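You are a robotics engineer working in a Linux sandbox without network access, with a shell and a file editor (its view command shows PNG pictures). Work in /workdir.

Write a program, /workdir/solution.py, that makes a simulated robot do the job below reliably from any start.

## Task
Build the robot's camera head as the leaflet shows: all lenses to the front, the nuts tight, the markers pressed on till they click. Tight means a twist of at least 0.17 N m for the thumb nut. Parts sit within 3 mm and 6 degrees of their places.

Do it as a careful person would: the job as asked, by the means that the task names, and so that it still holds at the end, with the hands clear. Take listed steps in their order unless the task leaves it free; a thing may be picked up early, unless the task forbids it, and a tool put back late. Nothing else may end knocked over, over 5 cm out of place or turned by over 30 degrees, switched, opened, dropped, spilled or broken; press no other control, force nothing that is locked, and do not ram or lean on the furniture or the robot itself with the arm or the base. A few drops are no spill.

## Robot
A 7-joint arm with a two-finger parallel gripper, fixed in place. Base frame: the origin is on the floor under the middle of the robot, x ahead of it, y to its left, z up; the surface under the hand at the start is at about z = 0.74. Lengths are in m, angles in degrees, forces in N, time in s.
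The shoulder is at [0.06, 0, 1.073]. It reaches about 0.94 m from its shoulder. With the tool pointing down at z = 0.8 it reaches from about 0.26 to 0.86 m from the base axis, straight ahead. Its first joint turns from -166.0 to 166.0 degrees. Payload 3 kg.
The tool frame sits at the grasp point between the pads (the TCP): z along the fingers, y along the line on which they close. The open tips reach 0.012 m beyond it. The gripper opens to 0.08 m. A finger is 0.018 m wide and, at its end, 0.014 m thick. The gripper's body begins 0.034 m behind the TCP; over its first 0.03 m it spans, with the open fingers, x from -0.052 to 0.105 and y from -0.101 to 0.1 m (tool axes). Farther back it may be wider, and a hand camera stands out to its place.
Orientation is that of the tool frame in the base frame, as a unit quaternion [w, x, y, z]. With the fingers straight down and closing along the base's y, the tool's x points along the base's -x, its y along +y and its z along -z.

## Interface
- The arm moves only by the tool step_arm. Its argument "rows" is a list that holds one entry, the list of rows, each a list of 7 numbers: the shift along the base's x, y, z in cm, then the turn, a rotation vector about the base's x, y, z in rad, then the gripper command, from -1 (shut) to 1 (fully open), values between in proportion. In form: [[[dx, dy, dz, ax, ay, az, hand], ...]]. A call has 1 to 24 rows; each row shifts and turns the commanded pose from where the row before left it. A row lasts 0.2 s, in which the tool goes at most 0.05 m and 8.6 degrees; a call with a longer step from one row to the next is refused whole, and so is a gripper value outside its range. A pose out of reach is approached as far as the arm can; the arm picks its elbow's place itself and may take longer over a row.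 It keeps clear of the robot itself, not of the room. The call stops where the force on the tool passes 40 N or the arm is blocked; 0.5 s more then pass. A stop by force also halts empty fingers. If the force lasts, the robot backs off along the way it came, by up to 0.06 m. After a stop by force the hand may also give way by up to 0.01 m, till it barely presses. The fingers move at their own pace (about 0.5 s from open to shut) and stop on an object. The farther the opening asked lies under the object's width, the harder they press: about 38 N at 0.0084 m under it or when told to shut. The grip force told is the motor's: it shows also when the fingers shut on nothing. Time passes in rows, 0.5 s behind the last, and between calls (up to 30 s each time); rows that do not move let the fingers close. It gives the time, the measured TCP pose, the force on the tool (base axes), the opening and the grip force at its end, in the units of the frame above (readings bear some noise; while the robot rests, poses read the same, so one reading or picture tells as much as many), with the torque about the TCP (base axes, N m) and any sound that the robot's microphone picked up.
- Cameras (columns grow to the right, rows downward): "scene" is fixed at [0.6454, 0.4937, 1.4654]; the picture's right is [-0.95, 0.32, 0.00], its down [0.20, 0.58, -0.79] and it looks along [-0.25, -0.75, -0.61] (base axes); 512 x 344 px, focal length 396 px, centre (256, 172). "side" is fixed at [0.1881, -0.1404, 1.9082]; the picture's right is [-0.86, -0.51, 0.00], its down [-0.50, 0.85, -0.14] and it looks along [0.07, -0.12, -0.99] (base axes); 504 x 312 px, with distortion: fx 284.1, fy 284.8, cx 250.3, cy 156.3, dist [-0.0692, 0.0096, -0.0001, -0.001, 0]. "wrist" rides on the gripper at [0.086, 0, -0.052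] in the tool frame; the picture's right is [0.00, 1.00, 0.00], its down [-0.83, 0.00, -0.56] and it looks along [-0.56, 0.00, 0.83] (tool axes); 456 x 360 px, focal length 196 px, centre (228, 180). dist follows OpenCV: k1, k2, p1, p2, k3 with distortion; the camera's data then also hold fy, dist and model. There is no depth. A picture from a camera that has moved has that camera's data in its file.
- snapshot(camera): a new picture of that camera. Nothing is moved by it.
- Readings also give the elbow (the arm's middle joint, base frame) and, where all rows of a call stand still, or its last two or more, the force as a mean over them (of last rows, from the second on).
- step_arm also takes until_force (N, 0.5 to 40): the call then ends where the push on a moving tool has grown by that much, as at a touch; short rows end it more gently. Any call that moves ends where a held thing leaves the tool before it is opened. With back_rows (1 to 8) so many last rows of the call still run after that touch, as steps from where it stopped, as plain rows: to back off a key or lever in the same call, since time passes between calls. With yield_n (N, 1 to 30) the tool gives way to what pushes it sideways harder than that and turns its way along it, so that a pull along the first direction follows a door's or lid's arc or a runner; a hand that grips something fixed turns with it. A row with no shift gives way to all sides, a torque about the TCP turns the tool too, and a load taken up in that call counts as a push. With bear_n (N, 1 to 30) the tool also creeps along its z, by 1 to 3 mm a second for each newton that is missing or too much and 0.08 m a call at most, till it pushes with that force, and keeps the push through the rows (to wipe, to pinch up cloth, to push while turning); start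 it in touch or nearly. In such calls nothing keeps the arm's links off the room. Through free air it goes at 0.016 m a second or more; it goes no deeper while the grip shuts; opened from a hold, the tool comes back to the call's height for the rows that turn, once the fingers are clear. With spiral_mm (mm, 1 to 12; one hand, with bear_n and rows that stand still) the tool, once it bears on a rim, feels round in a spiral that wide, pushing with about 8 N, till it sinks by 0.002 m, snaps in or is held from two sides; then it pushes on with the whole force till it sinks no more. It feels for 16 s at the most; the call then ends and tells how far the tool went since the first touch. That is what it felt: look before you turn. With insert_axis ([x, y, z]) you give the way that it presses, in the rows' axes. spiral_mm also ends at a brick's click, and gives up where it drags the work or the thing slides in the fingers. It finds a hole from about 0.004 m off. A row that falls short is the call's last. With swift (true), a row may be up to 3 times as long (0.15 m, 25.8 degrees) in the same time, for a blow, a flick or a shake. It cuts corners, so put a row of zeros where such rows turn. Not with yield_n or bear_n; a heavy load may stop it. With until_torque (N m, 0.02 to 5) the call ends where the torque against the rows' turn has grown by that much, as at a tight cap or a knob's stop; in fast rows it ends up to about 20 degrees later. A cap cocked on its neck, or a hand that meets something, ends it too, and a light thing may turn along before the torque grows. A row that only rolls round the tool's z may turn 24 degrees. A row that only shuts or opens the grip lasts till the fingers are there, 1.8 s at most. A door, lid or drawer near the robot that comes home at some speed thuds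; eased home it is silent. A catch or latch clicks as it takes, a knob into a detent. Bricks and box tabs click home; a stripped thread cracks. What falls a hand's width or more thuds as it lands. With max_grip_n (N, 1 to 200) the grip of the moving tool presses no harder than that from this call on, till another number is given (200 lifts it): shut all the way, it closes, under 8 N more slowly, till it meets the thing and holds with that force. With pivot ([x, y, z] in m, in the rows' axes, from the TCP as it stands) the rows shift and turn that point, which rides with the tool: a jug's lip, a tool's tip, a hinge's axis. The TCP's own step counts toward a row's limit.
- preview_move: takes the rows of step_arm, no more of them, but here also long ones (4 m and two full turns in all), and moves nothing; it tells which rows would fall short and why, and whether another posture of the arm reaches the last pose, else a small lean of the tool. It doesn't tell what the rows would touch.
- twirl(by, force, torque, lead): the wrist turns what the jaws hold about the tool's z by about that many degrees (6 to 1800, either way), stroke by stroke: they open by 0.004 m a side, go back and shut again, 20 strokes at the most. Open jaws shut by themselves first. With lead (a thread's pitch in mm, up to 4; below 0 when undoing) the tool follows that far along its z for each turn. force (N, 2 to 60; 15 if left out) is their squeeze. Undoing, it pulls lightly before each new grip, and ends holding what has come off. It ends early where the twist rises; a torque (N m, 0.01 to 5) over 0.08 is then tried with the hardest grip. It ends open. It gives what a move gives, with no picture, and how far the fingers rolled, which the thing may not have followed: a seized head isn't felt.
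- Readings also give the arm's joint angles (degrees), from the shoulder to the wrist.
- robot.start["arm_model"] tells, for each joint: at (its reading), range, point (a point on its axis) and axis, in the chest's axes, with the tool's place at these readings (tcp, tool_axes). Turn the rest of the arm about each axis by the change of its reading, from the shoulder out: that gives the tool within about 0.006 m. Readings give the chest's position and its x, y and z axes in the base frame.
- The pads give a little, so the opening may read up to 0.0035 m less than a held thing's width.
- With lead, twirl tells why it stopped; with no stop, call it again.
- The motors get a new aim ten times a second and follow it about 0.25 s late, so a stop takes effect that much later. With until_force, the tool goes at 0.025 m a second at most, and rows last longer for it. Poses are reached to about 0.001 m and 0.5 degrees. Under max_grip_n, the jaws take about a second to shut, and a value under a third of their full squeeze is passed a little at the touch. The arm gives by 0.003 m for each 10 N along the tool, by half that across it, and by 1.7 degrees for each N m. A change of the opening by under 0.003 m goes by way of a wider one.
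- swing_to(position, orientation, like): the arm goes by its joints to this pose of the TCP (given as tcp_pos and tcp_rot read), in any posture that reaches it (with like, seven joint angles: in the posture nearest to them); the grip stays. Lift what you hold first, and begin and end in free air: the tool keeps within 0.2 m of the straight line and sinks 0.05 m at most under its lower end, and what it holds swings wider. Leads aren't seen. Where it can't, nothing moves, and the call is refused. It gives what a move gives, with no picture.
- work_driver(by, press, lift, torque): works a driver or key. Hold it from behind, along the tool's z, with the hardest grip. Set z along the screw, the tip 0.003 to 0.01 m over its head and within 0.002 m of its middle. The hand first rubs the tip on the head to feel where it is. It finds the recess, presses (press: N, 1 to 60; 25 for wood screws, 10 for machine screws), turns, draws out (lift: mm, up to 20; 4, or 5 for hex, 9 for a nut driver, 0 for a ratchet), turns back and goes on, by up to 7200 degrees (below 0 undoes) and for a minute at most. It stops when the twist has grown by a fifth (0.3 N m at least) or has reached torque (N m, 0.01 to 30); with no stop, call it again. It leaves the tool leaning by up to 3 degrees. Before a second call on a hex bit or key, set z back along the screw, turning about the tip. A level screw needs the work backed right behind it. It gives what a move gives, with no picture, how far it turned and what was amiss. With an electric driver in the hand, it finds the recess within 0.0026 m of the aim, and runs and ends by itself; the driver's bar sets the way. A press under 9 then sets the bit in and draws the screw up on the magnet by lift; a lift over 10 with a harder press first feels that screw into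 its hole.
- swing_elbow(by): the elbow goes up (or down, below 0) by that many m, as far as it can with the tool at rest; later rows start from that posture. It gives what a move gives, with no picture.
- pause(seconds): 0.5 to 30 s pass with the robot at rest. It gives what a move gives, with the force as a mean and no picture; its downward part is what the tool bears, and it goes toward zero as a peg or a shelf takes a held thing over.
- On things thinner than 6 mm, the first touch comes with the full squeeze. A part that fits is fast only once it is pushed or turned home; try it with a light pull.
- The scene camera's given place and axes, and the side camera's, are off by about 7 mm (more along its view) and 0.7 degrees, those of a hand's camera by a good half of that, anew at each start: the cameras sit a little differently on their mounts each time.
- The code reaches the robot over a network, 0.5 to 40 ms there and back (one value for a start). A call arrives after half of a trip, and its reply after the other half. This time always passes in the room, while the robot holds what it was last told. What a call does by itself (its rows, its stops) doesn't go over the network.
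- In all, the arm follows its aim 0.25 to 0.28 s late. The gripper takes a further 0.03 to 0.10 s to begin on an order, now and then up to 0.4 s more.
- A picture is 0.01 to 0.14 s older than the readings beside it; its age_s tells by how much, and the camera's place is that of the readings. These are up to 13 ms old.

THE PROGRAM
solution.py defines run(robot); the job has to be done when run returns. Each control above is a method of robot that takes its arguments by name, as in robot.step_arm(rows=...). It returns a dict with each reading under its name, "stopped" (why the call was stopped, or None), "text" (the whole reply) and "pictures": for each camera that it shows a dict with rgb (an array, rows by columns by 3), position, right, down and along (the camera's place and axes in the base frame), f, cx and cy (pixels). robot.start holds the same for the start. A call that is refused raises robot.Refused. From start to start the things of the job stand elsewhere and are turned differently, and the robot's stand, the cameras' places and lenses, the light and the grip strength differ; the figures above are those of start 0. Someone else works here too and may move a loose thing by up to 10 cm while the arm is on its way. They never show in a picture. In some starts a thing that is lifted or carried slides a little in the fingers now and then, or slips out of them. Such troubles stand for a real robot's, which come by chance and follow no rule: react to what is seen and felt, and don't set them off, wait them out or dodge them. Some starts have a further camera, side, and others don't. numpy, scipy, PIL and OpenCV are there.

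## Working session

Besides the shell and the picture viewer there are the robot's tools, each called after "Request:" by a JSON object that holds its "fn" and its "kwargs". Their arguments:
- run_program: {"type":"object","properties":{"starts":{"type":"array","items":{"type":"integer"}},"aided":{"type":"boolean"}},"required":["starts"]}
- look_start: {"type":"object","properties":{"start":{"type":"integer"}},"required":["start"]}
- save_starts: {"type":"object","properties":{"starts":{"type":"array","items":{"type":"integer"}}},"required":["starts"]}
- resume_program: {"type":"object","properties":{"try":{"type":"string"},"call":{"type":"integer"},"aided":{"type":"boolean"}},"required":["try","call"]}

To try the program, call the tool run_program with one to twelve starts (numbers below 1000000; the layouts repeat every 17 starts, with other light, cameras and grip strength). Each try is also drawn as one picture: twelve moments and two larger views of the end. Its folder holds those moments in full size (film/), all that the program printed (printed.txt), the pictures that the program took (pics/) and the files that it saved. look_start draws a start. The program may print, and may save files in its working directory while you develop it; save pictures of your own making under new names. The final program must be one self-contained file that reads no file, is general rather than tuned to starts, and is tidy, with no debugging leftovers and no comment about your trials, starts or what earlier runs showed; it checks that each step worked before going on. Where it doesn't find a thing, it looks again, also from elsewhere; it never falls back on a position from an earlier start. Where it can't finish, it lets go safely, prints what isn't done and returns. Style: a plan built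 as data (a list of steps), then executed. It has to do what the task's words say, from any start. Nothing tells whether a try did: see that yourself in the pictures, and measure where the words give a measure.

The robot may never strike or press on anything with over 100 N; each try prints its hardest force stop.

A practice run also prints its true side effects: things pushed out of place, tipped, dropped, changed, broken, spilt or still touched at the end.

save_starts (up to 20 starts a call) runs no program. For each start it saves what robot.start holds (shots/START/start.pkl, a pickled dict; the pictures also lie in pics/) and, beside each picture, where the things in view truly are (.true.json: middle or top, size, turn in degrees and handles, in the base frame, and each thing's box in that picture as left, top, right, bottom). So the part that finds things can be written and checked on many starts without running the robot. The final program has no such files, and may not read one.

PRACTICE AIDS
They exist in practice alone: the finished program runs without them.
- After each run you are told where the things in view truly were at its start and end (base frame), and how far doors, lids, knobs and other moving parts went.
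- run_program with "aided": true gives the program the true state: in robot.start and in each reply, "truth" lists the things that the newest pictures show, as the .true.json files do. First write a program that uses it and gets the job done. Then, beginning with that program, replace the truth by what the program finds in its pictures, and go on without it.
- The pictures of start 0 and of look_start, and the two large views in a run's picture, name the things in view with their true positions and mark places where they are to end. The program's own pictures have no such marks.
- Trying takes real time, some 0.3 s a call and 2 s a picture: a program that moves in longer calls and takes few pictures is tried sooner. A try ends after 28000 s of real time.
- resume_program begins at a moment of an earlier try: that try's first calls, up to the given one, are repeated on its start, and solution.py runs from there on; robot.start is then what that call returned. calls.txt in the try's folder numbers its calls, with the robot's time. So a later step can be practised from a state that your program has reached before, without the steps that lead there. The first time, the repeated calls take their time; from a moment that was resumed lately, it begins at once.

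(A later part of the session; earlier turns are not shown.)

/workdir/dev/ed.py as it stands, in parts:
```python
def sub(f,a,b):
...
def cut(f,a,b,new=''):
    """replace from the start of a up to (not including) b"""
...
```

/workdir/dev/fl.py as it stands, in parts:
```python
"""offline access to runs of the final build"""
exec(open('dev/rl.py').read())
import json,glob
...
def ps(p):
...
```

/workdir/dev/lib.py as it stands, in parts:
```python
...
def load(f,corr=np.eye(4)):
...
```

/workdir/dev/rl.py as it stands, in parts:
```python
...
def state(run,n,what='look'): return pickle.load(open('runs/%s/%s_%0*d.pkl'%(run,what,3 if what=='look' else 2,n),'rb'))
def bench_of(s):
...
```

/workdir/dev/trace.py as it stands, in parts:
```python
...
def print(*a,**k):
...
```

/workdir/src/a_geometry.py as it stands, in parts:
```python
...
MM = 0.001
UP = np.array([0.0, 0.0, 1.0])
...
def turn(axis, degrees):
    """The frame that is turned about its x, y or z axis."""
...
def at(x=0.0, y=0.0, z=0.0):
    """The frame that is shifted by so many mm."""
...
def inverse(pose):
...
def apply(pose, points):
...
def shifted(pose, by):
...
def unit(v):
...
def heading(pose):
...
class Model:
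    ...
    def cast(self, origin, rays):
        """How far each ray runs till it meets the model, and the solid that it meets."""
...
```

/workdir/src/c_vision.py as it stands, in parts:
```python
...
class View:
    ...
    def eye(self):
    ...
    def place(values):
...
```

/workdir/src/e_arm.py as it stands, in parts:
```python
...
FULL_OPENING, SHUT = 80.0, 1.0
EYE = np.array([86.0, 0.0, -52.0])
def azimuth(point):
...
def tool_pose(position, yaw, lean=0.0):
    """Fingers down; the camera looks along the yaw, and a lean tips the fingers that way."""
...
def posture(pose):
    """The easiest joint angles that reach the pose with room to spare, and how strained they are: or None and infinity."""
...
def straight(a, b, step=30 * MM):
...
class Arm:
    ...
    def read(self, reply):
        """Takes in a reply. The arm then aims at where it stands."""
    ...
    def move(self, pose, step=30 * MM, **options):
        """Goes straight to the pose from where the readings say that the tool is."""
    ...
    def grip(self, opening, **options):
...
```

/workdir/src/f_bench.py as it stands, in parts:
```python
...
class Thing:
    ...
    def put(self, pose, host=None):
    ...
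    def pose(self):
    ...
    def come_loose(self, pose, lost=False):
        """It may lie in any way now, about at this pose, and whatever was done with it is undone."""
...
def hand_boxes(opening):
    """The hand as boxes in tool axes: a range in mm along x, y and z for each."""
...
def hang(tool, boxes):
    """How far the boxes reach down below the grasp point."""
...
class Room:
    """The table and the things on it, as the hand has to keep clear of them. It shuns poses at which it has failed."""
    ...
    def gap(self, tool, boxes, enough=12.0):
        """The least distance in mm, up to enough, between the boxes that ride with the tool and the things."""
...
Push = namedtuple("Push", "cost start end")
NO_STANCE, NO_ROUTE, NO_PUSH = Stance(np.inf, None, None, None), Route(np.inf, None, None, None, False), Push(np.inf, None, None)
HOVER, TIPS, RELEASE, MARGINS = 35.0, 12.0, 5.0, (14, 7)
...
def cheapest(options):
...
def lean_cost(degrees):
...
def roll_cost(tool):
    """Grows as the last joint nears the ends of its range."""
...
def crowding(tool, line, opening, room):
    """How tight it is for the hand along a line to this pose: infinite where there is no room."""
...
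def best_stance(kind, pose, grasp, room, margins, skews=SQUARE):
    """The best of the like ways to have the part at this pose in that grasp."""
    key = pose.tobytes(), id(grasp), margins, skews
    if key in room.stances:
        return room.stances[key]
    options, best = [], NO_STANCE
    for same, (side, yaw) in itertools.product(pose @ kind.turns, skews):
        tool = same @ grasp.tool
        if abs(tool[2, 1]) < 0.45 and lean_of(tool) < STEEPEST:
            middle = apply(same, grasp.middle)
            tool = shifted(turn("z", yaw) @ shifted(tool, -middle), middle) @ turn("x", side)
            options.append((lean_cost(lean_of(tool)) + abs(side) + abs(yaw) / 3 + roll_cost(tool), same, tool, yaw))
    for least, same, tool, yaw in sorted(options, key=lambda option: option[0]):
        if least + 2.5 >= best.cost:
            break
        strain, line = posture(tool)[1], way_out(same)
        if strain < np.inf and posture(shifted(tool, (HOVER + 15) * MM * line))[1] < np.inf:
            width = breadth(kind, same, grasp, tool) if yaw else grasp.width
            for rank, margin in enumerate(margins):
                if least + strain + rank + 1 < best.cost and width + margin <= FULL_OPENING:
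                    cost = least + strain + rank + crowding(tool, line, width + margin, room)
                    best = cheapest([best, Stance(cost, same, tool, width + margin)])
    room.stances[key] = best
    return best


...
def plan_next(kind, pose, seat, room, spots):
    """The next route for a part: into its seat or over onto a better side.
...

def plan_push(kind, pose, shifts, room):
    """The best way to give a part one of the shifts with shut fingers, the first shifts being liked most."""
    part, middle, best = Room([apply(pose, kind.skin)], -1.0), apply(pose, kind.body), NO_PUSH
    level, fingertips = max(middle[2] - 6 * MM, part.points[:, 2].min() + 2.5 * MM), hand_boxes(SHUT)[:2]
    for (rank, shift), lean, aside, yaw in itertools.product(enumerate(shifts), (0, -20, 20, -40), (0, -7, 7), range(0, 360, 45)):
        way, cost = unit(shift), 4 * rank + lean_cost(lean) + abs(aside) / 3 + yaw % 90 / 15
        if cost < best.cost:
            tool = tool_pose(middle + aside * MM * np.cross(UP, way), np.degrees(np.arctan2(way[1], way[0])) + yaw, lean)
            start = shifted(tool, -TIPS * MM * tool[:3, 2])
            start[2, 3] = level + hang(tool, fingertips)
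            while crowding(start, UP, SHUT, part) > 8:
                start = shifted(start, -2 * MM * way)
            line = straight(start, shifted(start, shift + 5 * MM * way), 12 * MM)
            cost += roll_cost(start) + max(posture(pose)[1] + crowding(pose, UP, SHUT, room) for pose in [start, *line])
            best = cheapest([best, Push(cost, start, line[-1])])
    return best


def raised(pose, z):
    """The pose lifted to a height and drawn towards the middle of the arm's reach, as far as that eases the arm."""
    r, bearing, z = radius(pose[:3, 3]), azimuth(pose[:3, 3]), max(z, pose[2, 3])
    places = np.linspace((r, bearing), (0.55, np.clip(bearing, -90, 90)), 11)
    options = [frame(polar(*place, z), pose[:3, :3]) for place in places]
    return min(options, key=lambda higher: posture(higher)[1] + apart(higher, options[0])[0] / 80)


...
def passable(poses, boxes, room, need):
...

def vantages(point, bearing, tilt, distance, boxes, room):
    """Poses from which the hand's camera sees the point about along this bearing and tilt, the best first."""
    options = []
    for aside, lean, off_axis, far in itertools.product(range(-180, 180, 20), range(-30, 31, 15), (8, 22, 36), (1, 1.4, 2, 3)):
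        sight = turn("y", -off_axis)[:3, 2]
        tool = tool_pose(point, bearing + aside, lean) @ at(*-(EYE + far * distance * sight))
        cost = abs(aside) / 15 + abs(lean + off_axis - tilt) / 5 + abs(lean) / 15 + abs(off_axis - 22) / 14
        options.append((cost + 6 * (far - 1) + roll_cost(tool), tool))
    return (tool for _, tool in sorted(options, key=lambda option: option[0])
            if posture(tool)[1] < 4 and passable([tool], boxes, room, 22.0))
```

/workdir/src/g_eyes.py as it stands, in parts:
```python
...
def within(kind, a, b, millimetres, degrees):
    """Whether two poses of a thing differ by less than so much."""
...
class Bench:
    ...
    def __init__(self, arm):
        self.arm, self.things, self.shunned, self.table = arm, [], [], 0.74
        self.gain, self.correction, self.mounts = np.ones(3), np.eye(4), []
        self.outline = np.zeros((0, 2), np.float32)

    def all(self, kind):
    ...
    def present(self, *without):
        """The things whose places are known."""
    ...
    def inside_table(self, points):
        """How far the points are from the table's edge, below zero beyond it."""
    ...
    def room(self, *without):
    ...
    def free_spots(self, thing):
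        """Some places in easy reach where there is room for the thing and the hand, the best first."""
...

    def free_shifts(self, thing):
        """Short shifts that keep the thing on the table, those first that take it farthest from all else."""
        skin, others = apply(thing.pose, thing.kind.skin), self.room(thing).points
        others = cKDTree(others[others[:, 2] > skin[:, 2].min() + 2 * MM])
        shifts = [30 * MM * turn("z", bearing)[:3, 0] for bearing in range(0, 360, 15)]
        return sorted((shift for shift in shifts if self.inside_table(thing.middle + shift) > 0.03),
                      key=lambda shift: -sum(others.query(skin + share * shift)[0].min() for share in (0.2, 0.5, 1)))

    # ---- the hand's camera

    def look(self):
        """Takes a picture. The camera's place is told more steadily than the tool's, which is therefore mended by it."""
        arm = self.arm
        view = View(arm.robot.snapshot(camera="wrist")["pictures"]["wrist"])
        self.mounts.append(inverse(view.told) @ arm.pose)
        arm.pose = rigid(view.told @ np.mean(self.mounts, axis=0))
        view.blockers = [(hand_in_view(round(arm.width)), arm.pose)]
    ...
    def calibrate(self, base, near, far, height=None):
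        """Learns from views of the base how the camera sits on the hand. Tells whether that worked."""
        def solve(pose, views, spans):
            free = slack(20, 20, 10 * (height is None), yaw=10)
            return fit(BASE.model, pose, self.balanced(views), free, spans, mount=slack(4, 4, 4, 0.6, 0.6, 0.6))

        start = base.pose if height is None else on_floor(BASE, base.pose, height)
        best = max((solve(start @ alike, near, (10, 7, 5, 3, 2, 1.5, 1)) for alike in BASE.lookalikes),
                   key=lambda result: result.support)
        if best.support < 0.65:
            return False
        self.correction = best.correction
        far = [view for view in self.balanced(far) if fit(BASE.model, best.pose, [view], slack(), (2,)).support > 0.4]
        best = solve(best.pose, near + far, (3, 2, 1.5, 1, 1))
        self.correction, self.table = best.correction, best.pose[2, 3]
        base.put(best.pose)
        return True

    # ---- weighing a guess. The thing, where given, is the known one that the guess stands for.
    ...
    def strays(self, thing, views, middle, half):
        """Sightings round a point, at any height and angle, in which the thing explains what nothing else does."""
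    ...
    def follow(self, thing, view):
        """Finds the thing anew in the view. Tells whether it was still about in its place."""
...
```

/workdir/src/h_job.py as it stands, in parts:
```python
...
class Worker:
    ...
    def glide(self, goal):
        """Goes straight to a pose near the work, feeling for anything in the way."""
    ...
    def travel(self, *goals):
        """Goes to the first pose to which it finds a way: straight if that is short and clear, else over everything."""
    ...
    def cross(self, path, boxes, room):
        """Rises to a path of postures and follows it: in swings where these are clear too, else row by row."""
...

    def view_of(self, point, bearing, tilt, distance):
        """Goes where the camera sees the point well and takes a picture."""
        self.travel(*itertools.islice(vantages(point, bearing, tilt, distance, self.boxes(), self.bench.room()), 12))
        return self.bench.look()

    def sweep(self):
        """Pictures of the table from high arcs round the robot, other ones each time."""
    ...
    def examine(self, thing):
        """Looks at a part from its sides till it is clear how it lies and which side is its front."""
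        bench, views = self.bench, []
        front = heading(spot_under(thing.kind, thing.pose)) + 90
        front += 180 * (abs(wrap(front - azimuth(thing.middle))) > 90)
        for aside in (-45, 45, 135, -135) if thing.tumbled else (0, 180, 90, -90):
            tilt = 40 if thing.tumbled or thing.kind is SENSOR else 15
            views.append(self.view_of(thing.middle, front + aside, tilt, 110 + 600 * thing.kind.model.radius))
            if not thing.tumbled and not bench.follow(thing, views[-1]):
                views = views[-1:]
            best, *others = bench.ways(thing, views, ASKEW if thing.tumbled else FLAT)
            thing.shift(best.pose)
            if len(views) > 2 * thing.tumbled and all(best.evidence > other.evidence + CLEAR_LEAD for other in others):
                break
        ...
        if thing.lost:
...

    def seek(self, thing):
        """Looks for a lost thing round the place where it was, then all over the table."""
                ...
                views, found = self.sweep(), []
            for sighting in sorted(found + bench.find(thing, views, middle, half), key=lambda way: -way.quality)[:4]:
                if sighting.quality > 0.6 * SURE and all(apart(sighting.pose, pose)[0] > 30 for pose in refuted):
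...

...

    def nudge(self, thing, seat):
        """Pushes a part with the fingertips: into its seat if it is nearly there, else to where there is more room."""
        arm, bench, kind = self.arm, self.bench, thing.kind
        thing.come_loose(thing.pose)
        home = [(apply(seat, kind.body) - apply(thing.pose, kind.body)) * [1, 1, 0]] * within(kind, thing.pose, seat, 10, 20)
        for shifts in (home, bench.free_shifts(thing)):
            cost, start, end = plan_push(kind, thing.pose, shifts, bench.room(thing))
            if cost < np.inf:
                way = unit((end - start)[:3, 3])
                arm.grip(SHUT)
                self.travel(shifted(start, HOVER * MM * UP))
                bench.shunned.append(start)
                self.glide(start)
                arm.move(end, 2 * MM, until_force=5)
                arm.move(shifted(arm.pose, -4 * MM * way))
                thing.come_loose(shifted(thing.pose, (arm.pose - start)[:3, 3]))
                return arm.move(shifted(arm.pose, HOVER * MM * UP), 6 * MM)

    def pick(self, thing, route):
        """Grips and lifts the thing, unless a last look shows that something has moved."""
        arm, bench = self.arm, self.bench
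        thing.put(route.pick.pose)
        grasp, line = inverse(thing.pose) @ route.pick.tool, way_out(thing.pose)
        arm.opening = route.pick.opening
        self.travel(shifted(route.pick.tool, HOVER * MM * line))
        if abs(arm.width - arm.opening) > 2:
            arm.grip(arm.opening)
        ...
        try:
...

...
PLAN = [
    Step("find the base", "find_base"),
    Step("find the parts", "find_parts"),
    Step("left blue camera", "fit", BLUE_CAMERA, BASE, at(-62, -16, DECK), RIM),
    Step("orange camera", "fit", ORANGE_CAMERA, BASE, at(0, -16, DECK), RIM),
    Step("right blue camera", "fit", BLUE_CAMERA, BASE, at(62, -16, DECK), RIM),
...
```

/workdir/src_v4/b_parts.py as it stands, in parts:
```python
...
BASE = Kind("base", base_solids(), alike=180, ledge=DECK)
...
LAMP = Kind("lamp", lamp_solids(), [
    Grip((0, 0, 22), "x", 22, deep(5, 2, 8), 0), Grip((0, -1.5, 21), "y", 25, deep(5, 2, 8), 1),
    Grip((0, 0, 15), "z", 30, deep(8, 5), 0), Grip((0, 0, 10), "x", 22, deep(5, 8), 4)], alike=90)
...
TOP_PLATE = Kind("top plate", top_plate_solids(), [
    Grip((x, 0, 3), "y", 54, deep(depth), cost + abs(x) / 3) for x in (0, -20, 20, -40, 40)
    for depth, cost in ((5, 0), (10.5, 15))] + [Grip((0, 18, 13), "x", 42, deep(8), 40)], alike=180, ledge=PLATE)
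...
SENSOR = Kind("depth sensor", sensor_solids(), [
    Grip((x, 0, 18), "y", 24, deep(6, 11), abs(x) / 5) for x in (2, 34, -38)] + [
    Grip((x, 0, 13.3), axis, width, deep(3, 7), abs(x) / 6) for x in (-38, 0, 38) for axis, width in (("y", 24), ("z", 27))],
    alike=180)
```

```bash
cd /workdir; cat src/c_vision.py; cat dev/trace.py
```

```text
# ---------------------------------------------------------------- pictures

LIGHT_WEIGHT = 0.5


def tones(rgb):
    """Colours as log lightness and two log ratios, in which a colour cast is a mere shift."""
    log = np.log(np.asarray(rgb, np.float32) + np.float32(12))
    r, g, b = log[..., 0], log[..., 1], log[..., 2]
    return np.stack([LIGHT_WEIGHT * (r + g + b) / 3, r - g, b - g], axis=-1)


TONES = tones(list(COLOURS.values()))


# Paints that are told apart only by their shading form one family: (paints, dimmest, brightest, glare).
FAMILIES = {
    "table": (["table"], 0.55, 1.35, 35), "light": (["metal", "white", "ball"], 0.53, 1.2, 40),
    "dark": (["dark", "foot"], 0.2, 1.2, 0), "teal": (["teal"], 0.4, 1.2, 45), "blue": (["blue"], 0.3, 1.2, 60),
    "orange": (["orange"], 0.55, 1.2, 50), "red": (["red", "bore"], 0.45, 1.8, 25),
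    "gold": (["yellow", "brass"], 0.35, 1.8, 50), "green": (["green"], 0.5, 1.2, 12),
}
FAMILY = np.array([max((k for k, family in enumerate(FAMILIES.values()) if name in family[0]), default=-1)
                   for name in COLOURS])
GRADES = 48


def family_chart():
    """For each colour of a coarse cube, how likely it is to belong to each family."""
    values = 255 * ((np.arange(GRADES) + 0.5) / GRADES) ** 2
    cube = tones(np.stack(np.meshgrid(values, values, values, indexing="ij"), -1).reshape(-1, 3))
    distances = []
    for paints, dimmest, brightest, glare in FAMILIES.values():
        samples = [np.minimum(shade * np.array(COLOURS[paint]) + shine, 255) for paint in paints
                   for shade in np.geomspace(dimmest, brightest, 16) for shine in np.linspace(0, glare, 4)]
        distances.append(cKDTree(tones(samples)).query(cube)[0])
    likelihood = (1 + (np.array(distances).T / 0.09) ** 2) ** -3.0
    return (255 * likelihood / likelihood.sum(1, keepdims=True)).astype(np.uint8).reshape(GRADES, GRADES, GRADES, -1)


FAMILY_CHART = family_chart()


class View:
    """One picture and the camera that took it."""

    def __init__(self, picture):
        self.raw = np.asarray(picture["rgb"], np.float32)
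        axes = np.array([picture["right"], picture["down"], picture["along"]]).T
        self.told = rigid(frame(picture["position"], axes))
        self.focal = np.array([picture["f"], picture.get("fy", picture["f"])], float)
        self.centre = np.array([picture["cx"], picture["cy"]]) - 0.5
        self.size = np.array(self.raw.shape[1::-1])
        if picture.get("dist") is not None:
            matrix = np.array([[self.focal[0], 0, self.centre[0]], [0, self.focal[1], self.centre[1]], [0, 0, 1]])
            self.raw = cv2.undistort(self.raw, matrix, np.array(picture["dist"], float))
        self.pose, self.rgb, self.blockers = self.told, self.raw, []

    def balanced(self, gain, correction):
        """Takes out the camera's colour cast and the error of its mount."""
        self.pose = self.told @ correction
        self.rgb = np.minimum(self.raw * gain.astype(np.float32), np.float32(255 * gain.min()))
        return self

    def families(self):
        grade = (GRADES * np.sqrt(np.minimum(cv2.GaussianBlur(self.rgb, (3, 3), 0.5), 254) / 255)).astype(int)
        return FAMILY_CHART[grade[..., 0], grade[..., 1], grade[..., 2]]

    def unblocked(self):
        """The pixels that the hand, or what it holds, does not cover."""
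        mask = np.ones(self.raw.shape[:2], np.uint8)
        for model, pose in self.blockers:
            for solid in model.solids:
                cv2.fillConvexPoly(mask, cv2.convexHull(self.project(apply(pose, solid.points)).astype(np.int32)), 0)
        return cv2.erode(mask, np.ones((9, 9), np.uint8))

    @property
    def eye(self):
        return self.pose[:3, 3]

    def project(self, points):
        local = (points - self.eye) @ self.pose[:3, :3]
        return local[..., :2] / np.maximum(local[..., 2:], 1e-3) * self.focal + self.centre

    def rays(self, pixels):
        flat = (np.asarray(pixels, float) - self.centre) / self.focal
        return unit(np.concatenate([flat, np.ones_like(flat[..., :1])], -1) @ self.pose[:3, :3].T)

    def on_level(self, pixels, z):
        rays = self.rays(pixels)
        return self.eye + rays * ((z - self.eye[2]) / np.minimum(rays[..., 2:], -1e-3))

    def shows(self, pixels, margin=2):
        return ((pixels >= margin) & (pixels <= self.size - 1 - margin)).all(-1)

    def sample(self, image, pixels):
        grid = np.ascontiguousarray(pixels, np.float32)
        return cv2.remap(image, grid, None, cv2.INTER_LINEAR, borderMode=cv2.BORDER_REPLICATE)

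    def cast(self, things, pixels):
        """For each pixel the distance to the nearest of the (model, pose) things, its paint and index."""
        rays = self.rays(pixels)
        reach, paint = np.full(len(rays), np.inf), np.full(len(rays), PAINT["table"])
        owner = np.full(len(rays), -1)
        for index, (model, pose) in enumerate(things):
            run, solid = model.cast((self.eye - pose[:3, 3]) @ pose[:3, :3], rays @ pose[:3, :3])
            nearer = run < reach
            reach[nearer], paint[nearer], owner[nearer] = run[nearer], model.paints[solid[nearer]], index
        return reach, paint, owner


# ---------------------------------------------------------------- fitting models to edges

Outline = namedtuple("Outline", "points normals weights inside outside")


def visible_outline(view, model, pose, others=(), most=400):
    """The model's edge points at which the picture should change from one paint to another."""
    points, along, outward, lengths, solids = model.outline((view.eye - pose[:3, 3]) @ pose[:3, :3])
    world = apply(pose, points)
    pixels = view.project(world)
    tangent = view.project(apply(pose, points + 1e-4 * along)) - pixels
    normals = unit(tangent[:, ::-1] * [1, -1])
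    normals *= np.sign((normals * (view.project(apply(pose, points + 1e-4 * outward)) - pixels)).sum(1))[:, None]
    weights = np.linalg.norm(tangent, axis=1) * lengths / 1e-4
    keep = np.flatnonzero(view.shows(pixels, 3))
    keep = keep[::max(1, len(keep) // most)]
    things = [(model, pose), *others, *view.blockers]
    sides = pixels[keep] + np.array([-0.25, 0.35, 1.6])[:, None, None] * normals[keep]
    reach, paint, owner = (a.reshape(3, -1) for a in view.cast(things, sides.reshape(-1, 2)))
    distance = np.linalg.norm(world[keep] - view.eye, axis=1)
    inside = model.paints[solids[keep]]
    good = (owner[0] == 0) & (paint[0] == inside) & (paint[1] != inside) & (paint[2] != inside)
    good &= (reach[1] > distance - 1.0 * MM) & ((owner[2] <= 0) | (reach[2] > distance - 3 * MM))
    keep = keep[good]
    return Outline(points[keep], normals[keep], weights[keep], inside[good], paint[1][good])


def find_edges(view, outline, pose, span):
    """Searches across the outline for the expected change of colour: its pixels and its clearness."""
    pixels = view.project(apply(pose, outline.points))
    steps = np.arange(-round(2 * span) - 5, round(2 * span) + 6) / 2
    line = pixels[:, None] + steps[:, None] * outline.normals[:, None]
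    beside = outline.normals[:, None, ::-1] * [0.7, -0.7]
    rgb = sum(view.sample(view.rgb, line + k * beside) for k in (-1, 0, 1)) / 3
    tone = tones(rgb)
    expected = TONES[outline.outside] - TONES[outline.inside]
    size = np.maximum(np.linalg.norm(expected, axis=1), 0.2)[:, None]
    change = tone[:, 8:-2] - tone[:, 2:-8]
    match = (change * unit(expected)[:, None]).sum(2)
    match = np.maximum(match, 0) ** 2 / (np.linalg.norm(change, axis=2) + 1e-6) / size
    best = (np.minimum(match, 1 + 0.2 * match) * np.exp(-0.5 * (steps[5:-5] / (span + 0.5)) ** 2)).argmax(1)
    rows = np.arange(len(best))[:, None]
    window = rgb[rows, best[:, None] + np.arange(11)]
    direction = unit(window[:, 8] - window[:, 2])
    slope = np.maximum(((window[:, 2:] - window[:, :-2]) * direction[:, None]).sum(2), 0) ** 2 + 1e-6
    slope *= np.array([0.1, 0.5, 0.9, 1, 1, 1, 0.9, 0.5, 0.1])
    offset = steps[5 + best] + (slope * (np.arange(9) - 4) / 2).sum(1) / slope.sum(1)
    return pixels + offset[:, None] * outline.normals, np.clip(match[rows[:, 0], best] / 0.4, 0, 1)


def slack(x=0.0, y=0.0, z=0.0, roll=0.0, pitch=0.0, yaw=0.0):
    """How far a pose may be off: mm along and degrees about three axes. Zero holds it."""
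    return np.r_[np.array([x, y, z]) * MM, np.radians([roll, pitch, yaw])]


FLAT = slack(x=20, y=20, yaw=20)
Fit = namedtuple("Fit", "pose support length correction")


def fit(model, pose, views, free=FLAT, spans=(6, 3, 1.5, 1), others=(), pivot=None, mount=None, most=400):
    """Moves the model till its outline lies on the edges in the views.

    It is free in the axes of the pivot. With mount (a slack) the camera's place on the hand is found along with it."""
    pivot = frame(apply(pose, model.middle)) if pivot is None else pivot
    in_pivot = inverse(pivot) @ pose
    scale = np.r_[free, np.zeros(6) if mount is None else mount]
    loose = np.flatnonzero(scale)
    cameras = [view.pose for view in views]

    def place(values):
        full = np.zeros(12)
        full[loose] = values * scale[loose]
        if mount is not None:
            for view, camera in zip(views, cameras):
                view.pose = camera @ twist(full[6:])
        return pivot @ twist(full[:6]) @ in_pivot

    def misses(values):
        now = place(values)
        return np.concatenate([((view.project(apply(now, outline.points)) - found) * outline.normals).sum(1)
                               for view, outline, (found, _) in zip(views, outlines, edges)])

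    values = np.zeros(len(loose))
    for span in spans:
        pose = place(values)
        outlines = [visible_outline(view, model, pose, others, most) for view in views]
        seen = [i for i, outline in enumerate(outlines) if len(outline.points)]
        if sum(len(outline.points) for outline in outlines) < 8:
            return Fit(pose, 0.0, 0.0, None)
        edges = [find_edges(views[i], outline, pose, span) if i in seen else (np.zeros((0, 2)), np.zeros(0))
                 for i, outline in enumerate(outlines)]
        lengths = np.concatenate([outline.weights for outline in outlines])
        clear = np.concatenate([clearness for _, clearness in edges])
        miss = misses(values)
        if len(loose):
            slope = np.array([(misses(values + 1e-3 * e) - miss) / 1e-3 for e in np.eye(len(loose))]).T
            change = np.zeros(len(loose))
            for width in (1.0, 0.6, 0.4, 0.3):
                weight = lengths * clear / (1 + ((miss + slope @ change) / (width * max(span, 1.3))) ** 2) ** 2
                normal = slope.T @ (weight[:, None] * slope) + np.eye(len(loose))
                change = -np.linalg.solve(normal, slope.T @ (weight * miss) + values)
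            values = values + change
    agree = lengths * clear * np.exp(-0.5 * (misses(values) / 0.9) ** 2)
    pose = place(values)
    return Fit(pose, agree.sum() / lengths.sum(), lengths.sum(), inverse(views[0].told) @ views[0].pose)


# ---- DEV TRACE
import pickle as _pk, time as _time, traceback as _tb, base64 as _b64, zlib as _zl, sys as _sys
_KINDS={k:v for k,v in globals().items() if isinstance(v,Kind)}; _KN={id(v):k for k,v in _KINDS.items()}
_S={'looks':0,'calls':0,'w':None,'quiet':0}
import warnings as _W; _W.filterwarnings('ignore',message='Gimbal')
def _ps(p):
    r=Rotation.from_matrix(p[:3,:3]).as_euler('xyz',degrees=True); return '[%.1f %.1f %.1f|%.1f %.1f %.1f]'%(*(p[:3,3]*1e3),*r)
import builtins as _B
_LOG=open('log.txt','w')
def _log(*a): _B.print('%4d %6.1f'%(_S['calls'],_S['w'].arm.reply['clock']),*a,flush=True,file=_LOG)
_TR=[]
_CALLS=open('calls.pkl','wb')
def _truth(r):
    T=r.get('truth') or []
    if isinstance(T,dict): T=[t for v in T.values() for t in v]
    _S['truth']=T
    for t in T:
        c=np.array(t.get('centre',[0,0,0])); C=[(np.linalg.norm(c-o['centre']),i) for i,o in enumerate(_TR) if o['name']==t['name']]
        if C and min(C)[0]<.003 and abs(_TR[min(C)[1]].get('tilt',0)-t.get('tilt',0))<5: continue
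        if np.linalg.norm(c-_S['w'].arm.pose[:3,3])<.03 and _S['w'].held: continue
        K=[(np.linalg.norm(c-x.middle),x) for x in _S['w'].bench.things if x.kind.name.split()[-1]==t['name'].split()[-1]]
        if K and (min(k[0] for k in K)>.006 or t.get('tilt',0)>20) and 'find the parts' in _S['w'].checked: _log('  TRUTH',t['name'],t['centre'],'yaw',t.get('yaw'),'tilt',t.get('tilt'),'off %.0f'%(min(k[0] for k in K)*1e3))
        _TR.append(t)
def _state(w):
    b=w.bench
    return dict(things=[(_KN[id(t.kind)],t.pose,'arm' if t.host is w.arm else b.things.index(t.host) if t.host in b.things else None,dict(steps=list(t.steps),lost=t.lost,tumbled=t.tumbled,examined=t.examined)) for t in b.things],
        table=b.table,gain=b.gain,correction=b.correction,outline=b.outline,tool=w.arm.pose,width=w.arm.width,calls=_S['calls'],opening=w.arm.opening,checked=list(w.checked),pinch=w.pinch,shunned=list(b.shunned),mounts=list(b.mounts),looks=_S['looks'])
def _restore(w,s):
    b=w.bench; b.table,b.gain,b.correction,b.outline=s['table'],s['gain'],s['correction'],s['outline']
    b.things=[Thing(_KINDS[k],p) for k,p,_,_ in s['things']]
    for t,(k,p,h,flags) in zip(b.things,s['things']):
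        t.__dict__.update(flags)
        if h is not None: t.put(p,w.arm if h=='arm' else b.things[h])
    w.arm.opening,w.checked,w.pinch,b.shunned=s['opening'],s['checked'],s.get('pinch'),s.get('shunned',[]); b.mounts=s.get('mounts',[]); _S['calls'],_S['looks']=s['calls'],s['looks']
    w.held=next((t for t in b.things if t.host is w.arm),None)
def _wrap(cls,name,after=None,before=None):
    f=getattr(cls,name)
    def g(self,*a,**k):
        c=before(self,*a,**k) if before else None
        r=f(self,*a,**k)
        if after: after(self,r,c,*a,**k)
        return r
    setattr(cls,name,g)
def _after_call(r,control,k):
    _S['calls']+=1; _S.setdefault('tz',[]).append(r['torque'][2])
    t=r['text']; extra=[l for l in t.split('\n') if not l.startswith(('clock','tcp_','ft_force','torque','gripper_','joint angles','elbow','chest','truth','joints allow','mean force'))]
    odd=r.get('stopped') or control!='step_arm' and control!='swing_to' or 'heard' in t or 'bear_n' in k
    if odd: _log('  CALL',control,{a:b for a,b in k.items() if a not in('rows','like','orientation','position','insert_axis')},'|',' '.join(extra).replace('the force on the tool changed by as much as was asked','TOUCH').replace("; the commanded pose now lies on the row's line, as far along as the tool got",'').replace('; the commanded pose is now the measured one','')[:400],'F',r['ft_force'],'T',r['torque'],'z %.1f w %.1f'%(r['tcp_pos'][2]*1e3,r['gripper_width']*1e3))
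def _after_look(b,v,c):
    _S['calls']+=1; _S['looks']+=1; v.number=_S['looks']
    _pk.dump(dict(_state(_S['w']),truth=_S.get('truth'),png=cv2.imencode('.png',v.raw.astype('u1'))[1],told=v.told,focal=v.focal,centre=v.centre),open('look_%03d.pkl'%_S['looks'],'wb'))
_wrap(Bench,'look',_after_look)
def _quiet(cls,name,after):
    f=getattr(cls,name)
    def g(self,*a,**k):
        _S['quiet']+=1; t=_time.process_time()
        try: r=f(self,*a,**k)
        finally: _S['quiet']-=1
        after(self,r,_time.process_time()-t,*a,**k); return r
    setattr(cls,name,g)
def _sg(x): return 'q %.2f e %.0f r%d %s'%(x.quality,x.evidence,rest_of(x.kind,x.pose),_ps(x.pose))
_wrap(Bench,'match',lambda b,r,c,kind,pose,views,*a,**k: _S['quiet'] or _log('  match',kind.name,[v.number for v in views],'q %.2f e %.0f'%(r.quality,r.evidence),'d',_ps(inverse(pose)@r.pose)))
_quiet(Bench,'ways',lambda b,r,t,thing,views,free:_log('  ways',thing.kind.name,[v.number for v in views],'%.1fs'%t,_sg(r[0]),'d',_ps(inverse(thing.pose)@r[0].pose),'| next',[(round(x.evidence),rest_of(x.kind,x.pose)) for x in r[1:3]]))
_quiet(Bench,'find',lambda b,r,t,thing,views,m,half:_log('  FIND',thing.kind.name,[v.number for v in views],half,'%.1fs'%t,[_sg(x) for x in r[:3]]))
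_quiet(Bench,'strays',lambda b,r,t,thing,views,m,half:half>.05 and _log('  STRAYS',thing.kind.name,[v.number for v in views],half,'%.1fs'%t,[_sg(x) for x in sorted(r,key=lambda x:-x.quality)[:2]]))
_quiet(Bench,'notice',lambda b,r,t,*a:(r or t>4) and _log('  NOTICE',r,'%.1fs'%t))
_quiet(Bench,'take_stock',lambda b,r,t,*a,**k:_log('  stock missing',[x.name for x in r],'%.1fs'%t))
_quiet(Worker,'check_hold',lambda w,r,t,view:_log('  hold' if r else '  HOLD CHANGED',[view.number],'%.1fs'%t,_ps(w.held.local)))
_quiet(Bench,'review',lambda b,r,t,*a:_log('  review lost:',[x.kind.name for x in b.things if x.lost]))
_wrap(Worker,'withstands',lambda w,r,c,*a:_log('  withstands',r,_S['tz'][c:]),lambda *a:len(_S['tz']))
_wrap(Bench,'calibrate',lambda b,r,c,*a:_log('  calibrate',r,'table %.2f'%(b.table*1e3),'corr',_ps(b.correction)))
_p=plan_next
def plan_next(kind,*a):
    t=_time.process_time(); r=_p(kind,*a)
    _log('  route' if r.final else '  DETOUR',kind.name,'cost %.0f'%r.cost,'%.1fs'%(_time.process_time()-t),r.grasp and 'lean %.0f/%.0f w %d to r%d'%(lean_of(r.pick.tool),lean_of(r.place.tool),r.grasp.width,rest_of(kind,r.place.pose))); return r
_wrap(Worker,'pick',lambda w,r,c,thing,*a,**k:r and _log('  picked',thing.kind.name,'w %.1f'%w.arm.width,'local',_ps(thing.local)))
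_wrap(Worker,'lower',lambda w,r,c,*a,**k:_log('  lower short %.2f'%r,'F',w.arm.reply['ft_force'],'off',_ps(inverse(a[0])@w.held.pose)))
_wrap(Worker,'find_parts',lambda w,r,c,*a:[_B.print('       ',t.kind.name,_ps(t.pose),file=_LOG) for t in w.bench.things])
def _before_step(w,step):
    k=[s.name for s in PLAN].index(step.name); _pk.dump(_state(w),open('step_%02d.pkl'%k,'wb')); _log('STEP',k,step.name); _S['step']=k
    if k>=_S.get('stop',99): raise _Stop()
class _Stop(BaseException): pass
for _a in {s.action for s in PLAN}: _wrap(Worker,_a,None,_before_step)
def _after_init(w,r,c,robot):
    _S['w']=w
    if _S.get('resume'): _restore(w,_S['resume'])
_wrap(Worker,'__init__',_after_init)
_mi=Mishap.__init__
def _mishap(self,*a): _log('MISHAP',*a); Exception.__init__(self,*a)
Mishap.__init__=_mishap
_run=run
class _Spy:
    def __init__(s,r): s._r=r
    def __getattr__(s,n):
        f=getattr(s._r,n)
        if n in('start','Refused'): return f
        def g(**k):
            j0,t0=_S['w'].arm.joints,_S['w'].arm.reply['clock']
            try: r=f(**k)
            except s._r.Refused as e: _log('  REFUSED',n,str(e)[:200],j0.round().tolist(),np.round(k.get('like',0)).tolist()); raise
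            if n!='snapshot':
                _pk.dump((_S['calls']+1,n,k,{a:b for a,b in r.items() if a not in('pictures','truth')}),_CALLS); _CALLS.flush()
            if n=='swing_to' and np.abs(np.array(r['joint angles'])-k['like']).max()>8 and not r['stopped']: _log('  ODD SWING',j0.round().tolist(),np.round(k['like']).tolist(),np.round(r['joint angles']).tolist())
            if n=='snapshot':
                try: _truth(r)
                except Exception as e: _log('truth?',repr(e),str(r.get('truth'))[:200])
            else: _after_call(r,n,k)
            return r
        return g
def print(*a,**k):
    _log('PRINT',*a)
    if a[:1]==('NOT DONE:',): _B.print('NOT DONE',a[1][:25])
    e=_sys.exc_info()[1]
    if e is not None and not isinstance(e,Mishap): _tb.print_exc(file=_LOG); _LOG.flush(); _S.get('bug')==repr(e) or _B.print('BUG',repr(e)); _S['bug']=repr(e)
def run(robot):
    try: _run(_Spy(robot)); _B.print('END at %.0f s'%_S['w'].arm.reply['clock'])
    except _Stop: _B.print('stopped as asked')
    except Exception: _tb.print_exc(file=_sys.stdout)
```

```bash
cd /workdir; cat dev/ed.py dev/fl.py; cat > /tmp/e1.py <<'EOF'
exec(open('dev/ed.py').read())
cut('src/f_bench.py','def plan_push(','def raised(','''def plan_push(things, shifts, room):
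    """The best way to give a thing, and those that ride on it, one of the shifts with shut fingertips."""
    skins, boxes, best = [apply(thing.pose, thing.kind.skin) for thing in things], hand_boxes(SHUT), NO_PUSH
    part, whole, middle = Room(skins[:1], -1.0), Room(skins, -1.0), apply(things[0].pose, things[0].kind.body)
    level = max(middle[2] - 6 * MM, part.points[:, 2].min() + 2.5 * MM)
    manners = itertools.product((0, -20, 20, -40), (0, -7, 7), range(0, 360, 45))
    for (rank, shift), (lean, aside, yaw) in itertools.product(enumerate(shifts), manners):
        way, cost = unit(shift), 4 * rank + lean_cost(lean) + abs(aside) / 3 + yaw % 90 / 15
        if cost < best.cost:
            tool = tool_pose(middle + aside * MM * np.cross(UP, way), np.degrees(np.arctan2(way[1], way[0])) + yaw, lean)
            start = shifted(tool, -TIPS * MM * tool[:3, 2])
            start[2, 3] = level + hang(tool, boxes[:2])
            while (gap := part.gap(start, boxes[:2], 3.0)) < 3:
                start = shifted(start, (gap - 4) * MM * way)
            line = [start, *straight(start, shifted(start, shift + 5 * MM * way), 12 * MM)]
            if passable(line, boxes, room, 1.0):
                cost += roll_cost(start) + crowding(start, UP, SHUT, whole) / 4
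                cost += max(posture(pose)[1] + crowding(pose, UP, SHUT, room) for pose in line)
                best = cheapest([best, Push(cost, start, line[-1])])
    return best


''')
sub('src/f_bench.py','''def vantages(point, bearing, tilt, distance, boxes, room):
    """Poses from which the hand's camera sees the point about along this bearing and tilt, the best first."""''',
'''def hides(thing, point, eye):
    """Whether the thing stands between the point and the eye."""
    run, _ = thing.kind.model.cast(apply(inverse(thing.pose), eye), unit(point - eye)[None] @ thing.pose[:3, :3])
    return run[0] < np.linalg.norm(point - eye)


def vantages(point, bearing, tilt, distance, boxes, room, screens):
    """Poses from which the hand's camera sees the point past the screens about along this bearing and tilt, the best first."""''')
sub('src/f_bench.py','''        options.append((cost + 6 * (far - 1) + roll_cost(tool), tool))''',
'''        cost += 15 * any(hides(screen, point, apply(tool, EYE * MM)) for screen in screens)
        options.append((cost + 6 * (far - 1) + roll_cost(tool), tool))''')
cut('src/g_eyes.py','    def free_shifts(','    # ---- the hand\'s camera','''    def whole(self, thing):
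        """The thing and all that rides on it."""
        return [thing] + [other for other in self.things if other.host is thing]

    def free_shifts(self, thing):
        """Short shifts that keep the thing on the table, those first that take it farthest from all else."""
        skin, others = apply(thing.pose, thing.kind.skin), self.room(thing).points
        others = cKDTree(others[others[:, 2] > skin[:, 2].min() + 2 * MM])
        shifts = [30 * MM * turn("z", bearing)[:3, 0] for bearing in range(0, 360, 15)]
        return sorted((shift for shift in shifts if self.inside_table(thing.middle + shift) > 0.03),
                      key=lambda shift: -sum(others.query(skin + share * shift)[0].min() for share in (0.2, 0.5, 1)))

    def shifts_off(self, base, thing):
        """The shifts of the base that draw it away from a part beside it, meet nothing and keep it near its first place."""
        skin, away = apply(base.pose, BASE.skin), (base.middle - thing.middle) * [1, 1, 0]
        others = cKDTree(self.room(thing, *self.whole(base)).points)
        shifts = [length * MM * base.pose[:3, axis] for axis in (0, 1) for length in (40, -40, 25, -25)]
        beside = thing.middle[2] < base.middle[2] and np.linalg.norm(away) < BASE.model.radius + thing.kind.model.radius
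        return sorted((shift for shift in shifts if beside and shift @ away > 0 and others.query(skin + shift)[0].min() > 5 * MM
                       and np.linalg.norm(base.middle + shift - self.first_place) < 43 * MM), key=lambda shift: -shift @ away)

''')
sub('src/g_eyes.py','''        self.outline = np.zeros((0, 2), np.float32)''','''        self.outline, self.first_place = np.zeros((0, 2), np.float32), None''')
sub('src/g_eyes.py','''        base.put(best.pose)
''','''        base.put(best.pose)
        self.first_place = base.middle
''')
cut('src/h_job.py','    def nudge(','    def pick(','''    def nudge(self, thing, seat):
        """Pushes a part into its seat if it is nearly there, else to where there is more room, else the base off it."""
        bench, kind = self.bench, thing.kind
        base, = bench.all(BASE)
        home = [(apply(seat, kind.body) - apply(thing.pose, kind.body)) * [1, 1, 0]] * within(kind, thing.pose, seat, 10, 20)
        thing.come_loose(thing.pose)
        self.push(thing, home, 5) or self.push(thing, bench.free_shifts(thing), 5) or self.push(base, bench.shifts_off(base, thing), 25)

    def push(self, thing, shifts, force):
        """Gives the thing one of the shifts with the fingertips, using no more than this force. Tells whether there was a way."""
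        arm, bench, whole = self.arm, self.bench, self.bench.whole(thing)
        cost, start, end = plan_push(whole, shifts, bench.room(*whole))
        if cost < np.inf:
            arm.grip(SHUT)
            self.travel(shifted(start, HOVER * MM * UP))
            bench.shunned.append(start)
            self.glide(start)
            arm.move(end, 2 * MM, until_force=force)
            arm.move(shifted(arm.pose, -4 * MM * unit((end - start)[:3, 3])))
            thing.shift(shifted(thing.pose, (arm.pose - start)[:3, 3]))
            arm.move(shifted(arm.pose, HOVER * MM * UP), 6 * MM)
            if thing.kind.big:
                bench.follow(thing, self.view_of(thing.middle, azimuth(thing.middle), 15, 220))
        return cost < np.inf

''')
sub('src/h_job.py','''    def view_of(self, point, bearing, tilt, distance):
        """Goes where the camera sees the point well and takes a picture."""
        self.travel(*itertools.islice(vantages(point, bearing, tilt, distance, self.boxes(), self.bench.room()), 12))''',
'''    def view_of(self, point, bearing, tilt, distance, screens=()):
        """Goes where the camera sees the point well and takes a picture."""
        self.travel(*itertools.islice(vantages(point, bearing, tilt, distance, self.boxes(), self.bench.room(), screens), 12))''')
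sub('src/h_job.py','''            views.append(self.view_of(thing.middle, front + aside, tilt, 110 + 600 * thing.kind.model.radius))''',
'''            views.append(self.view_of(thing.middle, front + aside, tilt, 110 + 600 * thing.kind.model.radius, screens))''')
sub('src/h_job.py','''        bench, views = self.bench, []
        front = heading(''','''        bench, views = self.bench, []
        screens = [other for other in bench.present(thing) if other.kind.big and thing.tumbled]
        front = heading(''')
cut('src/h_job.py','    def seek(','            for sighting in sorted(found','''    def surveys(self, thing):
        """Ever wider looks for a thing, each as views, their middle and their reach. One set looks under the base's deck."""
        bench = self.bench
        middle = np.r_[thing.middle[:2], bench.table]
        for half in (0.16, 0.3):
            yield [self.view_of(middle, azimuth(middle) + aside, 15, 150 + 700 * half) for aside in (-100, 0, 100)], middle, half
        for base, x in itertools.product(bench.all(BASE) * (not thing.kind.big), (-95, 95)):
            nook, inward = apply(base.pose, np.array([x, 0, 0]) * MM), heading(base.pose) + 180 * (x > 0)
            yield [self.view_of(nook + 8 * MM * UP, inward + aside, 60, 150, [base]) for aside in (-70, 0, 70)], nook, 0.08
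        yield self.sweep(), middle, 0.9

    def seek(self, thing):
        """Looks for a lost thing round the place where it was, then all over the table."""
        bench, last, refuted = self.bench, thing.pose, []
        for views, middle, half in self.surveys(thing):
            found = bench.strays(thing, views, middle, half) if thing.tumbled and half < 0.5 else []
''')
sub('dev/trace.py','mounts=list(b.mounts),','mounts=list(b.mounts),first=b.first_place,')
sub('dev/trace.py',"b.mounts=s.get('mounts',[]);","b.mounts=s.get('mounts',[]); b.first_place=s.get('first',b.things[0].middle if b.things else None);")
sub('dev/rl.py',"    return b\n","    b.first_place=s.get('first',b.things[0].middle if b.things else None)\n    return b\n")
EOF
python /tmp/e1.py && sed -n '/def surveys/,/def seek_the_lost/p' src/h_job.py
cat > dev/t47.py <<'EOF'
exec(open('dev/fl.py').read())
P=pickle.load(open('/tmp/sens.pkl','rb'))
def tryit(b,t,seat,tilt=np.eye(4)):
    t0=time.process_time(); r=plan_next(t.kind,t.pose,seat@tilt,b.room(t),b.free_spots(t)) if t.kind is not SENSOR else NO_ROUTE; t1=time.process_time(); kind=t.kind
    home=[(apply(seat, kind.body) - apply(t.pose, kind.body)) * [1, 1, 0]] * within(kind, t.pose, seat, 10, 20); base,=b.all(BASE)
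    for k,(x,sh) in enumerate(((t,home),(t,b.free_shifts(t)),(base,b.shifts_off(base,t)))):
        p=plan_push(b.whole(x),sh,b.room(*b.whole(x)))
        if p.cost<np.inf: break
    print('route %.0f %.0fs'%(r.cost,t1-t0),'push %.0f %.1fs'%(p.cost,time.process_time()-t1),k,len(sh),p.cost<np.inf and (ps(inverse(seat)@p.start),((inverse(seat)@p.end-inverse(seat)@p.start)[:3,3]*1e3).round(1)),flush=True); return p,x
for R in ('026_start12','026_start4','026_start9'):
    b=bench_of(state(R,28,'step')); plate,=b.all(TOP_PLATE); S,=b.all(SENSOR)
    b.things=[t for t in b.things if t.kind is not LAMP]
    for Q in (P,at(-4,-11,8.6)@turn('y',2.6)):
        S.come_loose(plate.pose@Q); tryit(b,S,plate.pose@PLAN[28].seat,PLAN[28].tilt)
b=bench_of(state('028_start0',112)); base,=b.all(BASE); t=[t for t in b.things if t.tumbled][0]
print(apply(inverse(base.pose),t.middle)*1e3)
for k in range(3):
    p,x=tryit(b,t,base.pose@PLAN[8].seat)
    if p.cost==np.inf: break
    d=(p.end-p.start)[:3,3]; x.shift(shifted(x.pose,d-4*MM*unit(d))); print(apply(inverse(base.pose),t.middle)*1e3)
EOF
timeout 550 python dev/t47.py
```

```text
def sub(f,a,b):
    f='/workdir/src/'+f.replace('.py','')+'.py' if '/' not in f else f
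    s=open(f).read(); assert s.count(a)==1,(f,a[:60],s.count(a)); open(f,'w').write(s.replace(a,b))
def cut(f,a,b,new=''):
    """replace from the start of a up to (not including) b"""
    f='/workdir/src/'+f.replace('.py','')+'.py' if '/' not in f else f
    s=open(f).read(); assert s.count(a)==1,(f,a[:60],s.count(a)); i=s.index(a); j=s.index(b,i+1) if b else len(s); open(f,'w').write(s[:i]+new+s[j:])
"""offline access to runs of the final build"""
exec(open('dev/rl.py').read())
import json,glob
MOUNT=frame(EYE*MM,np.array([[0,1,0],[-0.829,0,-0.559],[-0.559,0,0.829]]).T); MOUNT[:3,:3]=Rotation.from_matrix(MOUNT[:3,:3]).as_matrix()
def nums(run): return sorted(int(f.split('/')[-1].split('_')[0]) for f in glob.glob('runs/%s/pics/*_wrist.png'%run))
def fview(run,n,w=10,b=None):
    d=json.load(open('runs/%s/pics/%03d_wrist.json'%(run,n))); d['rgb']=cv2.imread('runs/%s/pics/%03d_wrist.png'%(run,n))[...,::-1]
    v=View(d); v.tool=v.told@inverse(MOUNT); v.blockers=[(hand_in_view(w),v.tool)]; v.number=n
    return v.balanced(b.gain,b.correction) if b else v
def fbench(run,xy,yaw,z=.74):
    N=nums(run)[1:]; V=[fview(run,n,80) for n in N[:30]]
    k=next(i for i,v in enumerate(V) if abs(v.tool[2,3]-1.05)>.01)
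    b=Bench(types.SimpleNamespace(pose=np.eye(4),width=80)); far,near=V[:k],V[k:k+6]
    b.learn_table(far); b.learn_colours(far); base=Thing(BASE,frame([*xy,.74])@turn('z',yaw))
    print('cal',b.calibrate(base,near,far,z),k); b.things=[base]; return b
def ps(p):
    r=Rotation.from_matrix(p[:3,:3]).as_euler('xyz',degrees=True); return '[%.1f %.1f %.1f|%.1f %.1f %.1f]'%(*(p[:3,3]*1e3),*r)
def sg(x): return 'q %.2f e %.0f r%d %s'%(x.quality,x.evidence,rest_of(x.kind,x.pose),ps(x.pose))
    def surveys(self, thing):
        """Ever wider looks for a thing, each as views, their middle and their reach. One set looks under the base's deck."""
        bench = self.bench
        middle = np.r_[thing.middle[:2], bench.table]
        for half in (0.16, 0.3):
            yield [self.view_of(middle, azimuth(middle) + aside, 15, 150 + 700 * half) for aside in (-100, 0, 100)], middle, half
        for base, x in itertools.product(bench.all(BASE) * (not thing.kind.big), (-95, 95)):
            nook, inward = apply(base.pose, np.array([x, 0, 0]) * MM), heading(base.pose) + 180 * (x > 0)
            yield [self.view_of(nook + 8 * MM * UP, inward + aside, 60, 150, [base]) for aside in (-70, 0, 70)], nook, 0.08
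        yield self.sweep(), middle, 0.9

    def seek(self, thing):
        """Looks for a lost thing round the place where it was, then all over the table."""
        bench, last, refuted = self.bench, thing.pose, []
        for views, middle, half in self.surveys(thing):
            found = bench.strays(thing, views, middle, half) if thing.tumbled and half < 0.5 else []
            for sighting in sorted(found + bench.find(thing, views, middle, half), key=lambda way: -way.quality)[:4]:
                if sighting.quality > 0.6 * SURE and all(apart(sighting.pose, pose)[0] > 30 for pose in refuted):
                    thing.shift(sighting.pose)
                    thing.lost = False
                    with contextlib.suppress(Mishap):
                        return self.examine(thing)
                    thing.shift(last)
                    thing.lost = True
                    refuted.append(sighting.pose)
            thing.tumbled |= not thing.kind.big
        raise Mishap(f"the {thing.kind.name} is nowhere to be seen")

    def seek_the_lost(self):
route inf 0s push 5 0.6s 0 1 ('[76.2 -4.7 24.7|180.0 -40.0 176.5]', array([-8.2,  0.5,  0. ]))
route inf 0s push 3 0.6s 0 1 ('[-76.5 -7.0 24.9|180.0 -40.0 0.0]', array([8.4, 0. , 0. ]))
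route inf 0s push 9 0.7s 0 1 ('[81.5 -7.9 24.1|180.0 -20.0 131.5]', array([-8.2,  0.5,  0. ]))
route inf 0s push 2 0.7s 0 1 ('[-76.5 -7.0 24.9|180.0 -40.0 -0.0]', array([ 8.4, -0. ,  0. ]))
route inf 0s push 2 0.8s 0 1 ('[76.2 -4.7 24.7|-180.0 -40.0 176.5]', array([-8.2,  0.5,  0. ]))
route inf 0s push 3 0.7s 0 1 ('[-82.2 -5.5 24.9|180.0 -40.0 45.0]', array([8.4, 0. , 0. ]))
[ 47.26872299 -65.86154086   6.80451069]
route inf 46s push 2 12.6s 2 4 ('[-108.0 -28.0 5.8|180.0 0.0 -90.0]', array([-0., 45.,  0.]))
[  47.26872299 -106.86154086    6.80451069]
route 66 36s push 20 2.2s 1 24 ('[-22.9 -81.8 -32.3|180.0 0.0 -90.0]', array([-35.,  -0.,   0.]))
[  16.26872841 -106.8798615     6.80451069]
route 61 37s push 26 3.3s 1 24 ('[-132.5 -85.8 -32.3|180.0 0.0 -75.0]', array([33.8,  9.1,  0. ]))
[ 46.20768206 -98.83877613   6.80451069]
```

```bash
cd /workdir; cat > /tmp/e2.py <<'EOF'
exec(open('dev/ed.py').read())
sub('src/h_job.py','''        self.push(thing, home, 5) or self.push(thing, bench.free_shifts(thing), 5) or self.push(base, bench.shifts_off(base, thing), 25)
''','''        if not (self.push(thing, home, 5) or self.push(thing, bench.free_shifts(thing), 5)):
            self.push(base, bench.shifts_off(base, thing), 25)
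''')
EOF
python /tmp/e2.py; grep -n "" runs/028_start0/log.txt | grep -n -B3 -A12 "\[11[0-2]" | cut -c1-220 | head -50; python dev/build.py resume 028_start0 look_112 11
```

```text
248-248: 426  817.8   TRUTH spacer [0.33, -0.282, 0.747] yaw -13.0 tilt 90 off 20
249-249: 431  824.4   STRAYS spacer [107, 108, 109] 0.16 1.4s ['q 0.85 e 89 r1 [326.1 -302.9 746.6|-87.0 55.6 -10.0]', 'q 0.85 e 90 r1 [326.0 -302.9 746.9|-89.0 45.3 -11.9]']
250-250: 431  824.4   FIND spacer [107, 108, 109] 0.16 0.8s ['q 0.83 e 85 r1 [325.9 -302.9 747.8|90.0 0.0 167.2]', 'q 0.38 e 9 r1 [332.4 -274.9 747.8|90.0 0.0 -13.2]', 'q 0.31 e -2 r0 [451.5 -198.4 786.5|0.0 0.0 0.0]']
251:251: 434  837.6   ways spacer [110] 0.3s q 0.87 e 35 r1 [334.7 -262.0 747.1|89.9 0.0 -11.9] d [0.3 0.8 41.8|178.2 -0.6 -55.7] | next [(-27, 1), (-35, 0)]
252:252: 438  846.2   ways spacer [110, 111] 1.7s q 0.84 e 87 r1 [334.8 -262.7 747.5|91.8 -70.8 -13.9] d [0.2 0.4 0.7|-0.1 -0.7 70.9] | next [(-45, 1), (-65, 0)]
253:253: 442  855.9   ways spacer [110, 111, 112] 2.5s q 0.84 e 135 r1 [335.0 -261.8 747.6|90.5 0.0 -12.3] d [0.1 -0.0 -0.8|-0.1 -0.1 -70.9] | next [(-73, 1), (-77, 0)]
254-254: 442  855.9   review lost: []
255-255: 442  855.9 STEP 8 front right spacer
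256-256: 442  855.9   DETOUR spacer cost inf 24.3s None
257-257: 442  855.9 MISHAP there is no way to grip the spacer
258-258: 442  855.9 PRINT setback at front right spacer: there is no way to grip the spacer
259-259: 443  884.8 STEP 8 front right spacer
260-260: 446  896.4   ways spacer [113] 0.2s q 0.87 e 35 r1 [334.7 -261.7 747.1|89.9 0.0 -11.9] d [-0.3 -0.5 -0.1|-0.6 0.4 -0.0] | next [(-25, 1), (-31, 0)]
261-261: 450  904.8   ways spacer [113, 114] 1.7s q 0.84 e 82 r1 [334.4 -262.8 747.0|94.5 -75.8 -17.0] d [-0.1 -0.2 1.1|-0.4 -1.4 75.8] | next [(-41, 1), (-64, 0)]
262-262: 454  914.5   ways spacer [113, 114, 115] 2.5s q 0.79 e 121 r1 [334.6 -261.8 746.9|89.2 -75.8 -11.0] d [-0.1 0.1 -1.1|0.4 1.5 0.0] | next [(-68, 1), (-74, 0)]
263-263: 454  914.5   review lost: []
264-264: 454  914.5   DETOUR spacer cost inf 21.4s None
265-265: 454  914.5 MISHAP there is no way to grip the spacer
resume at call 442
2429 lines
```

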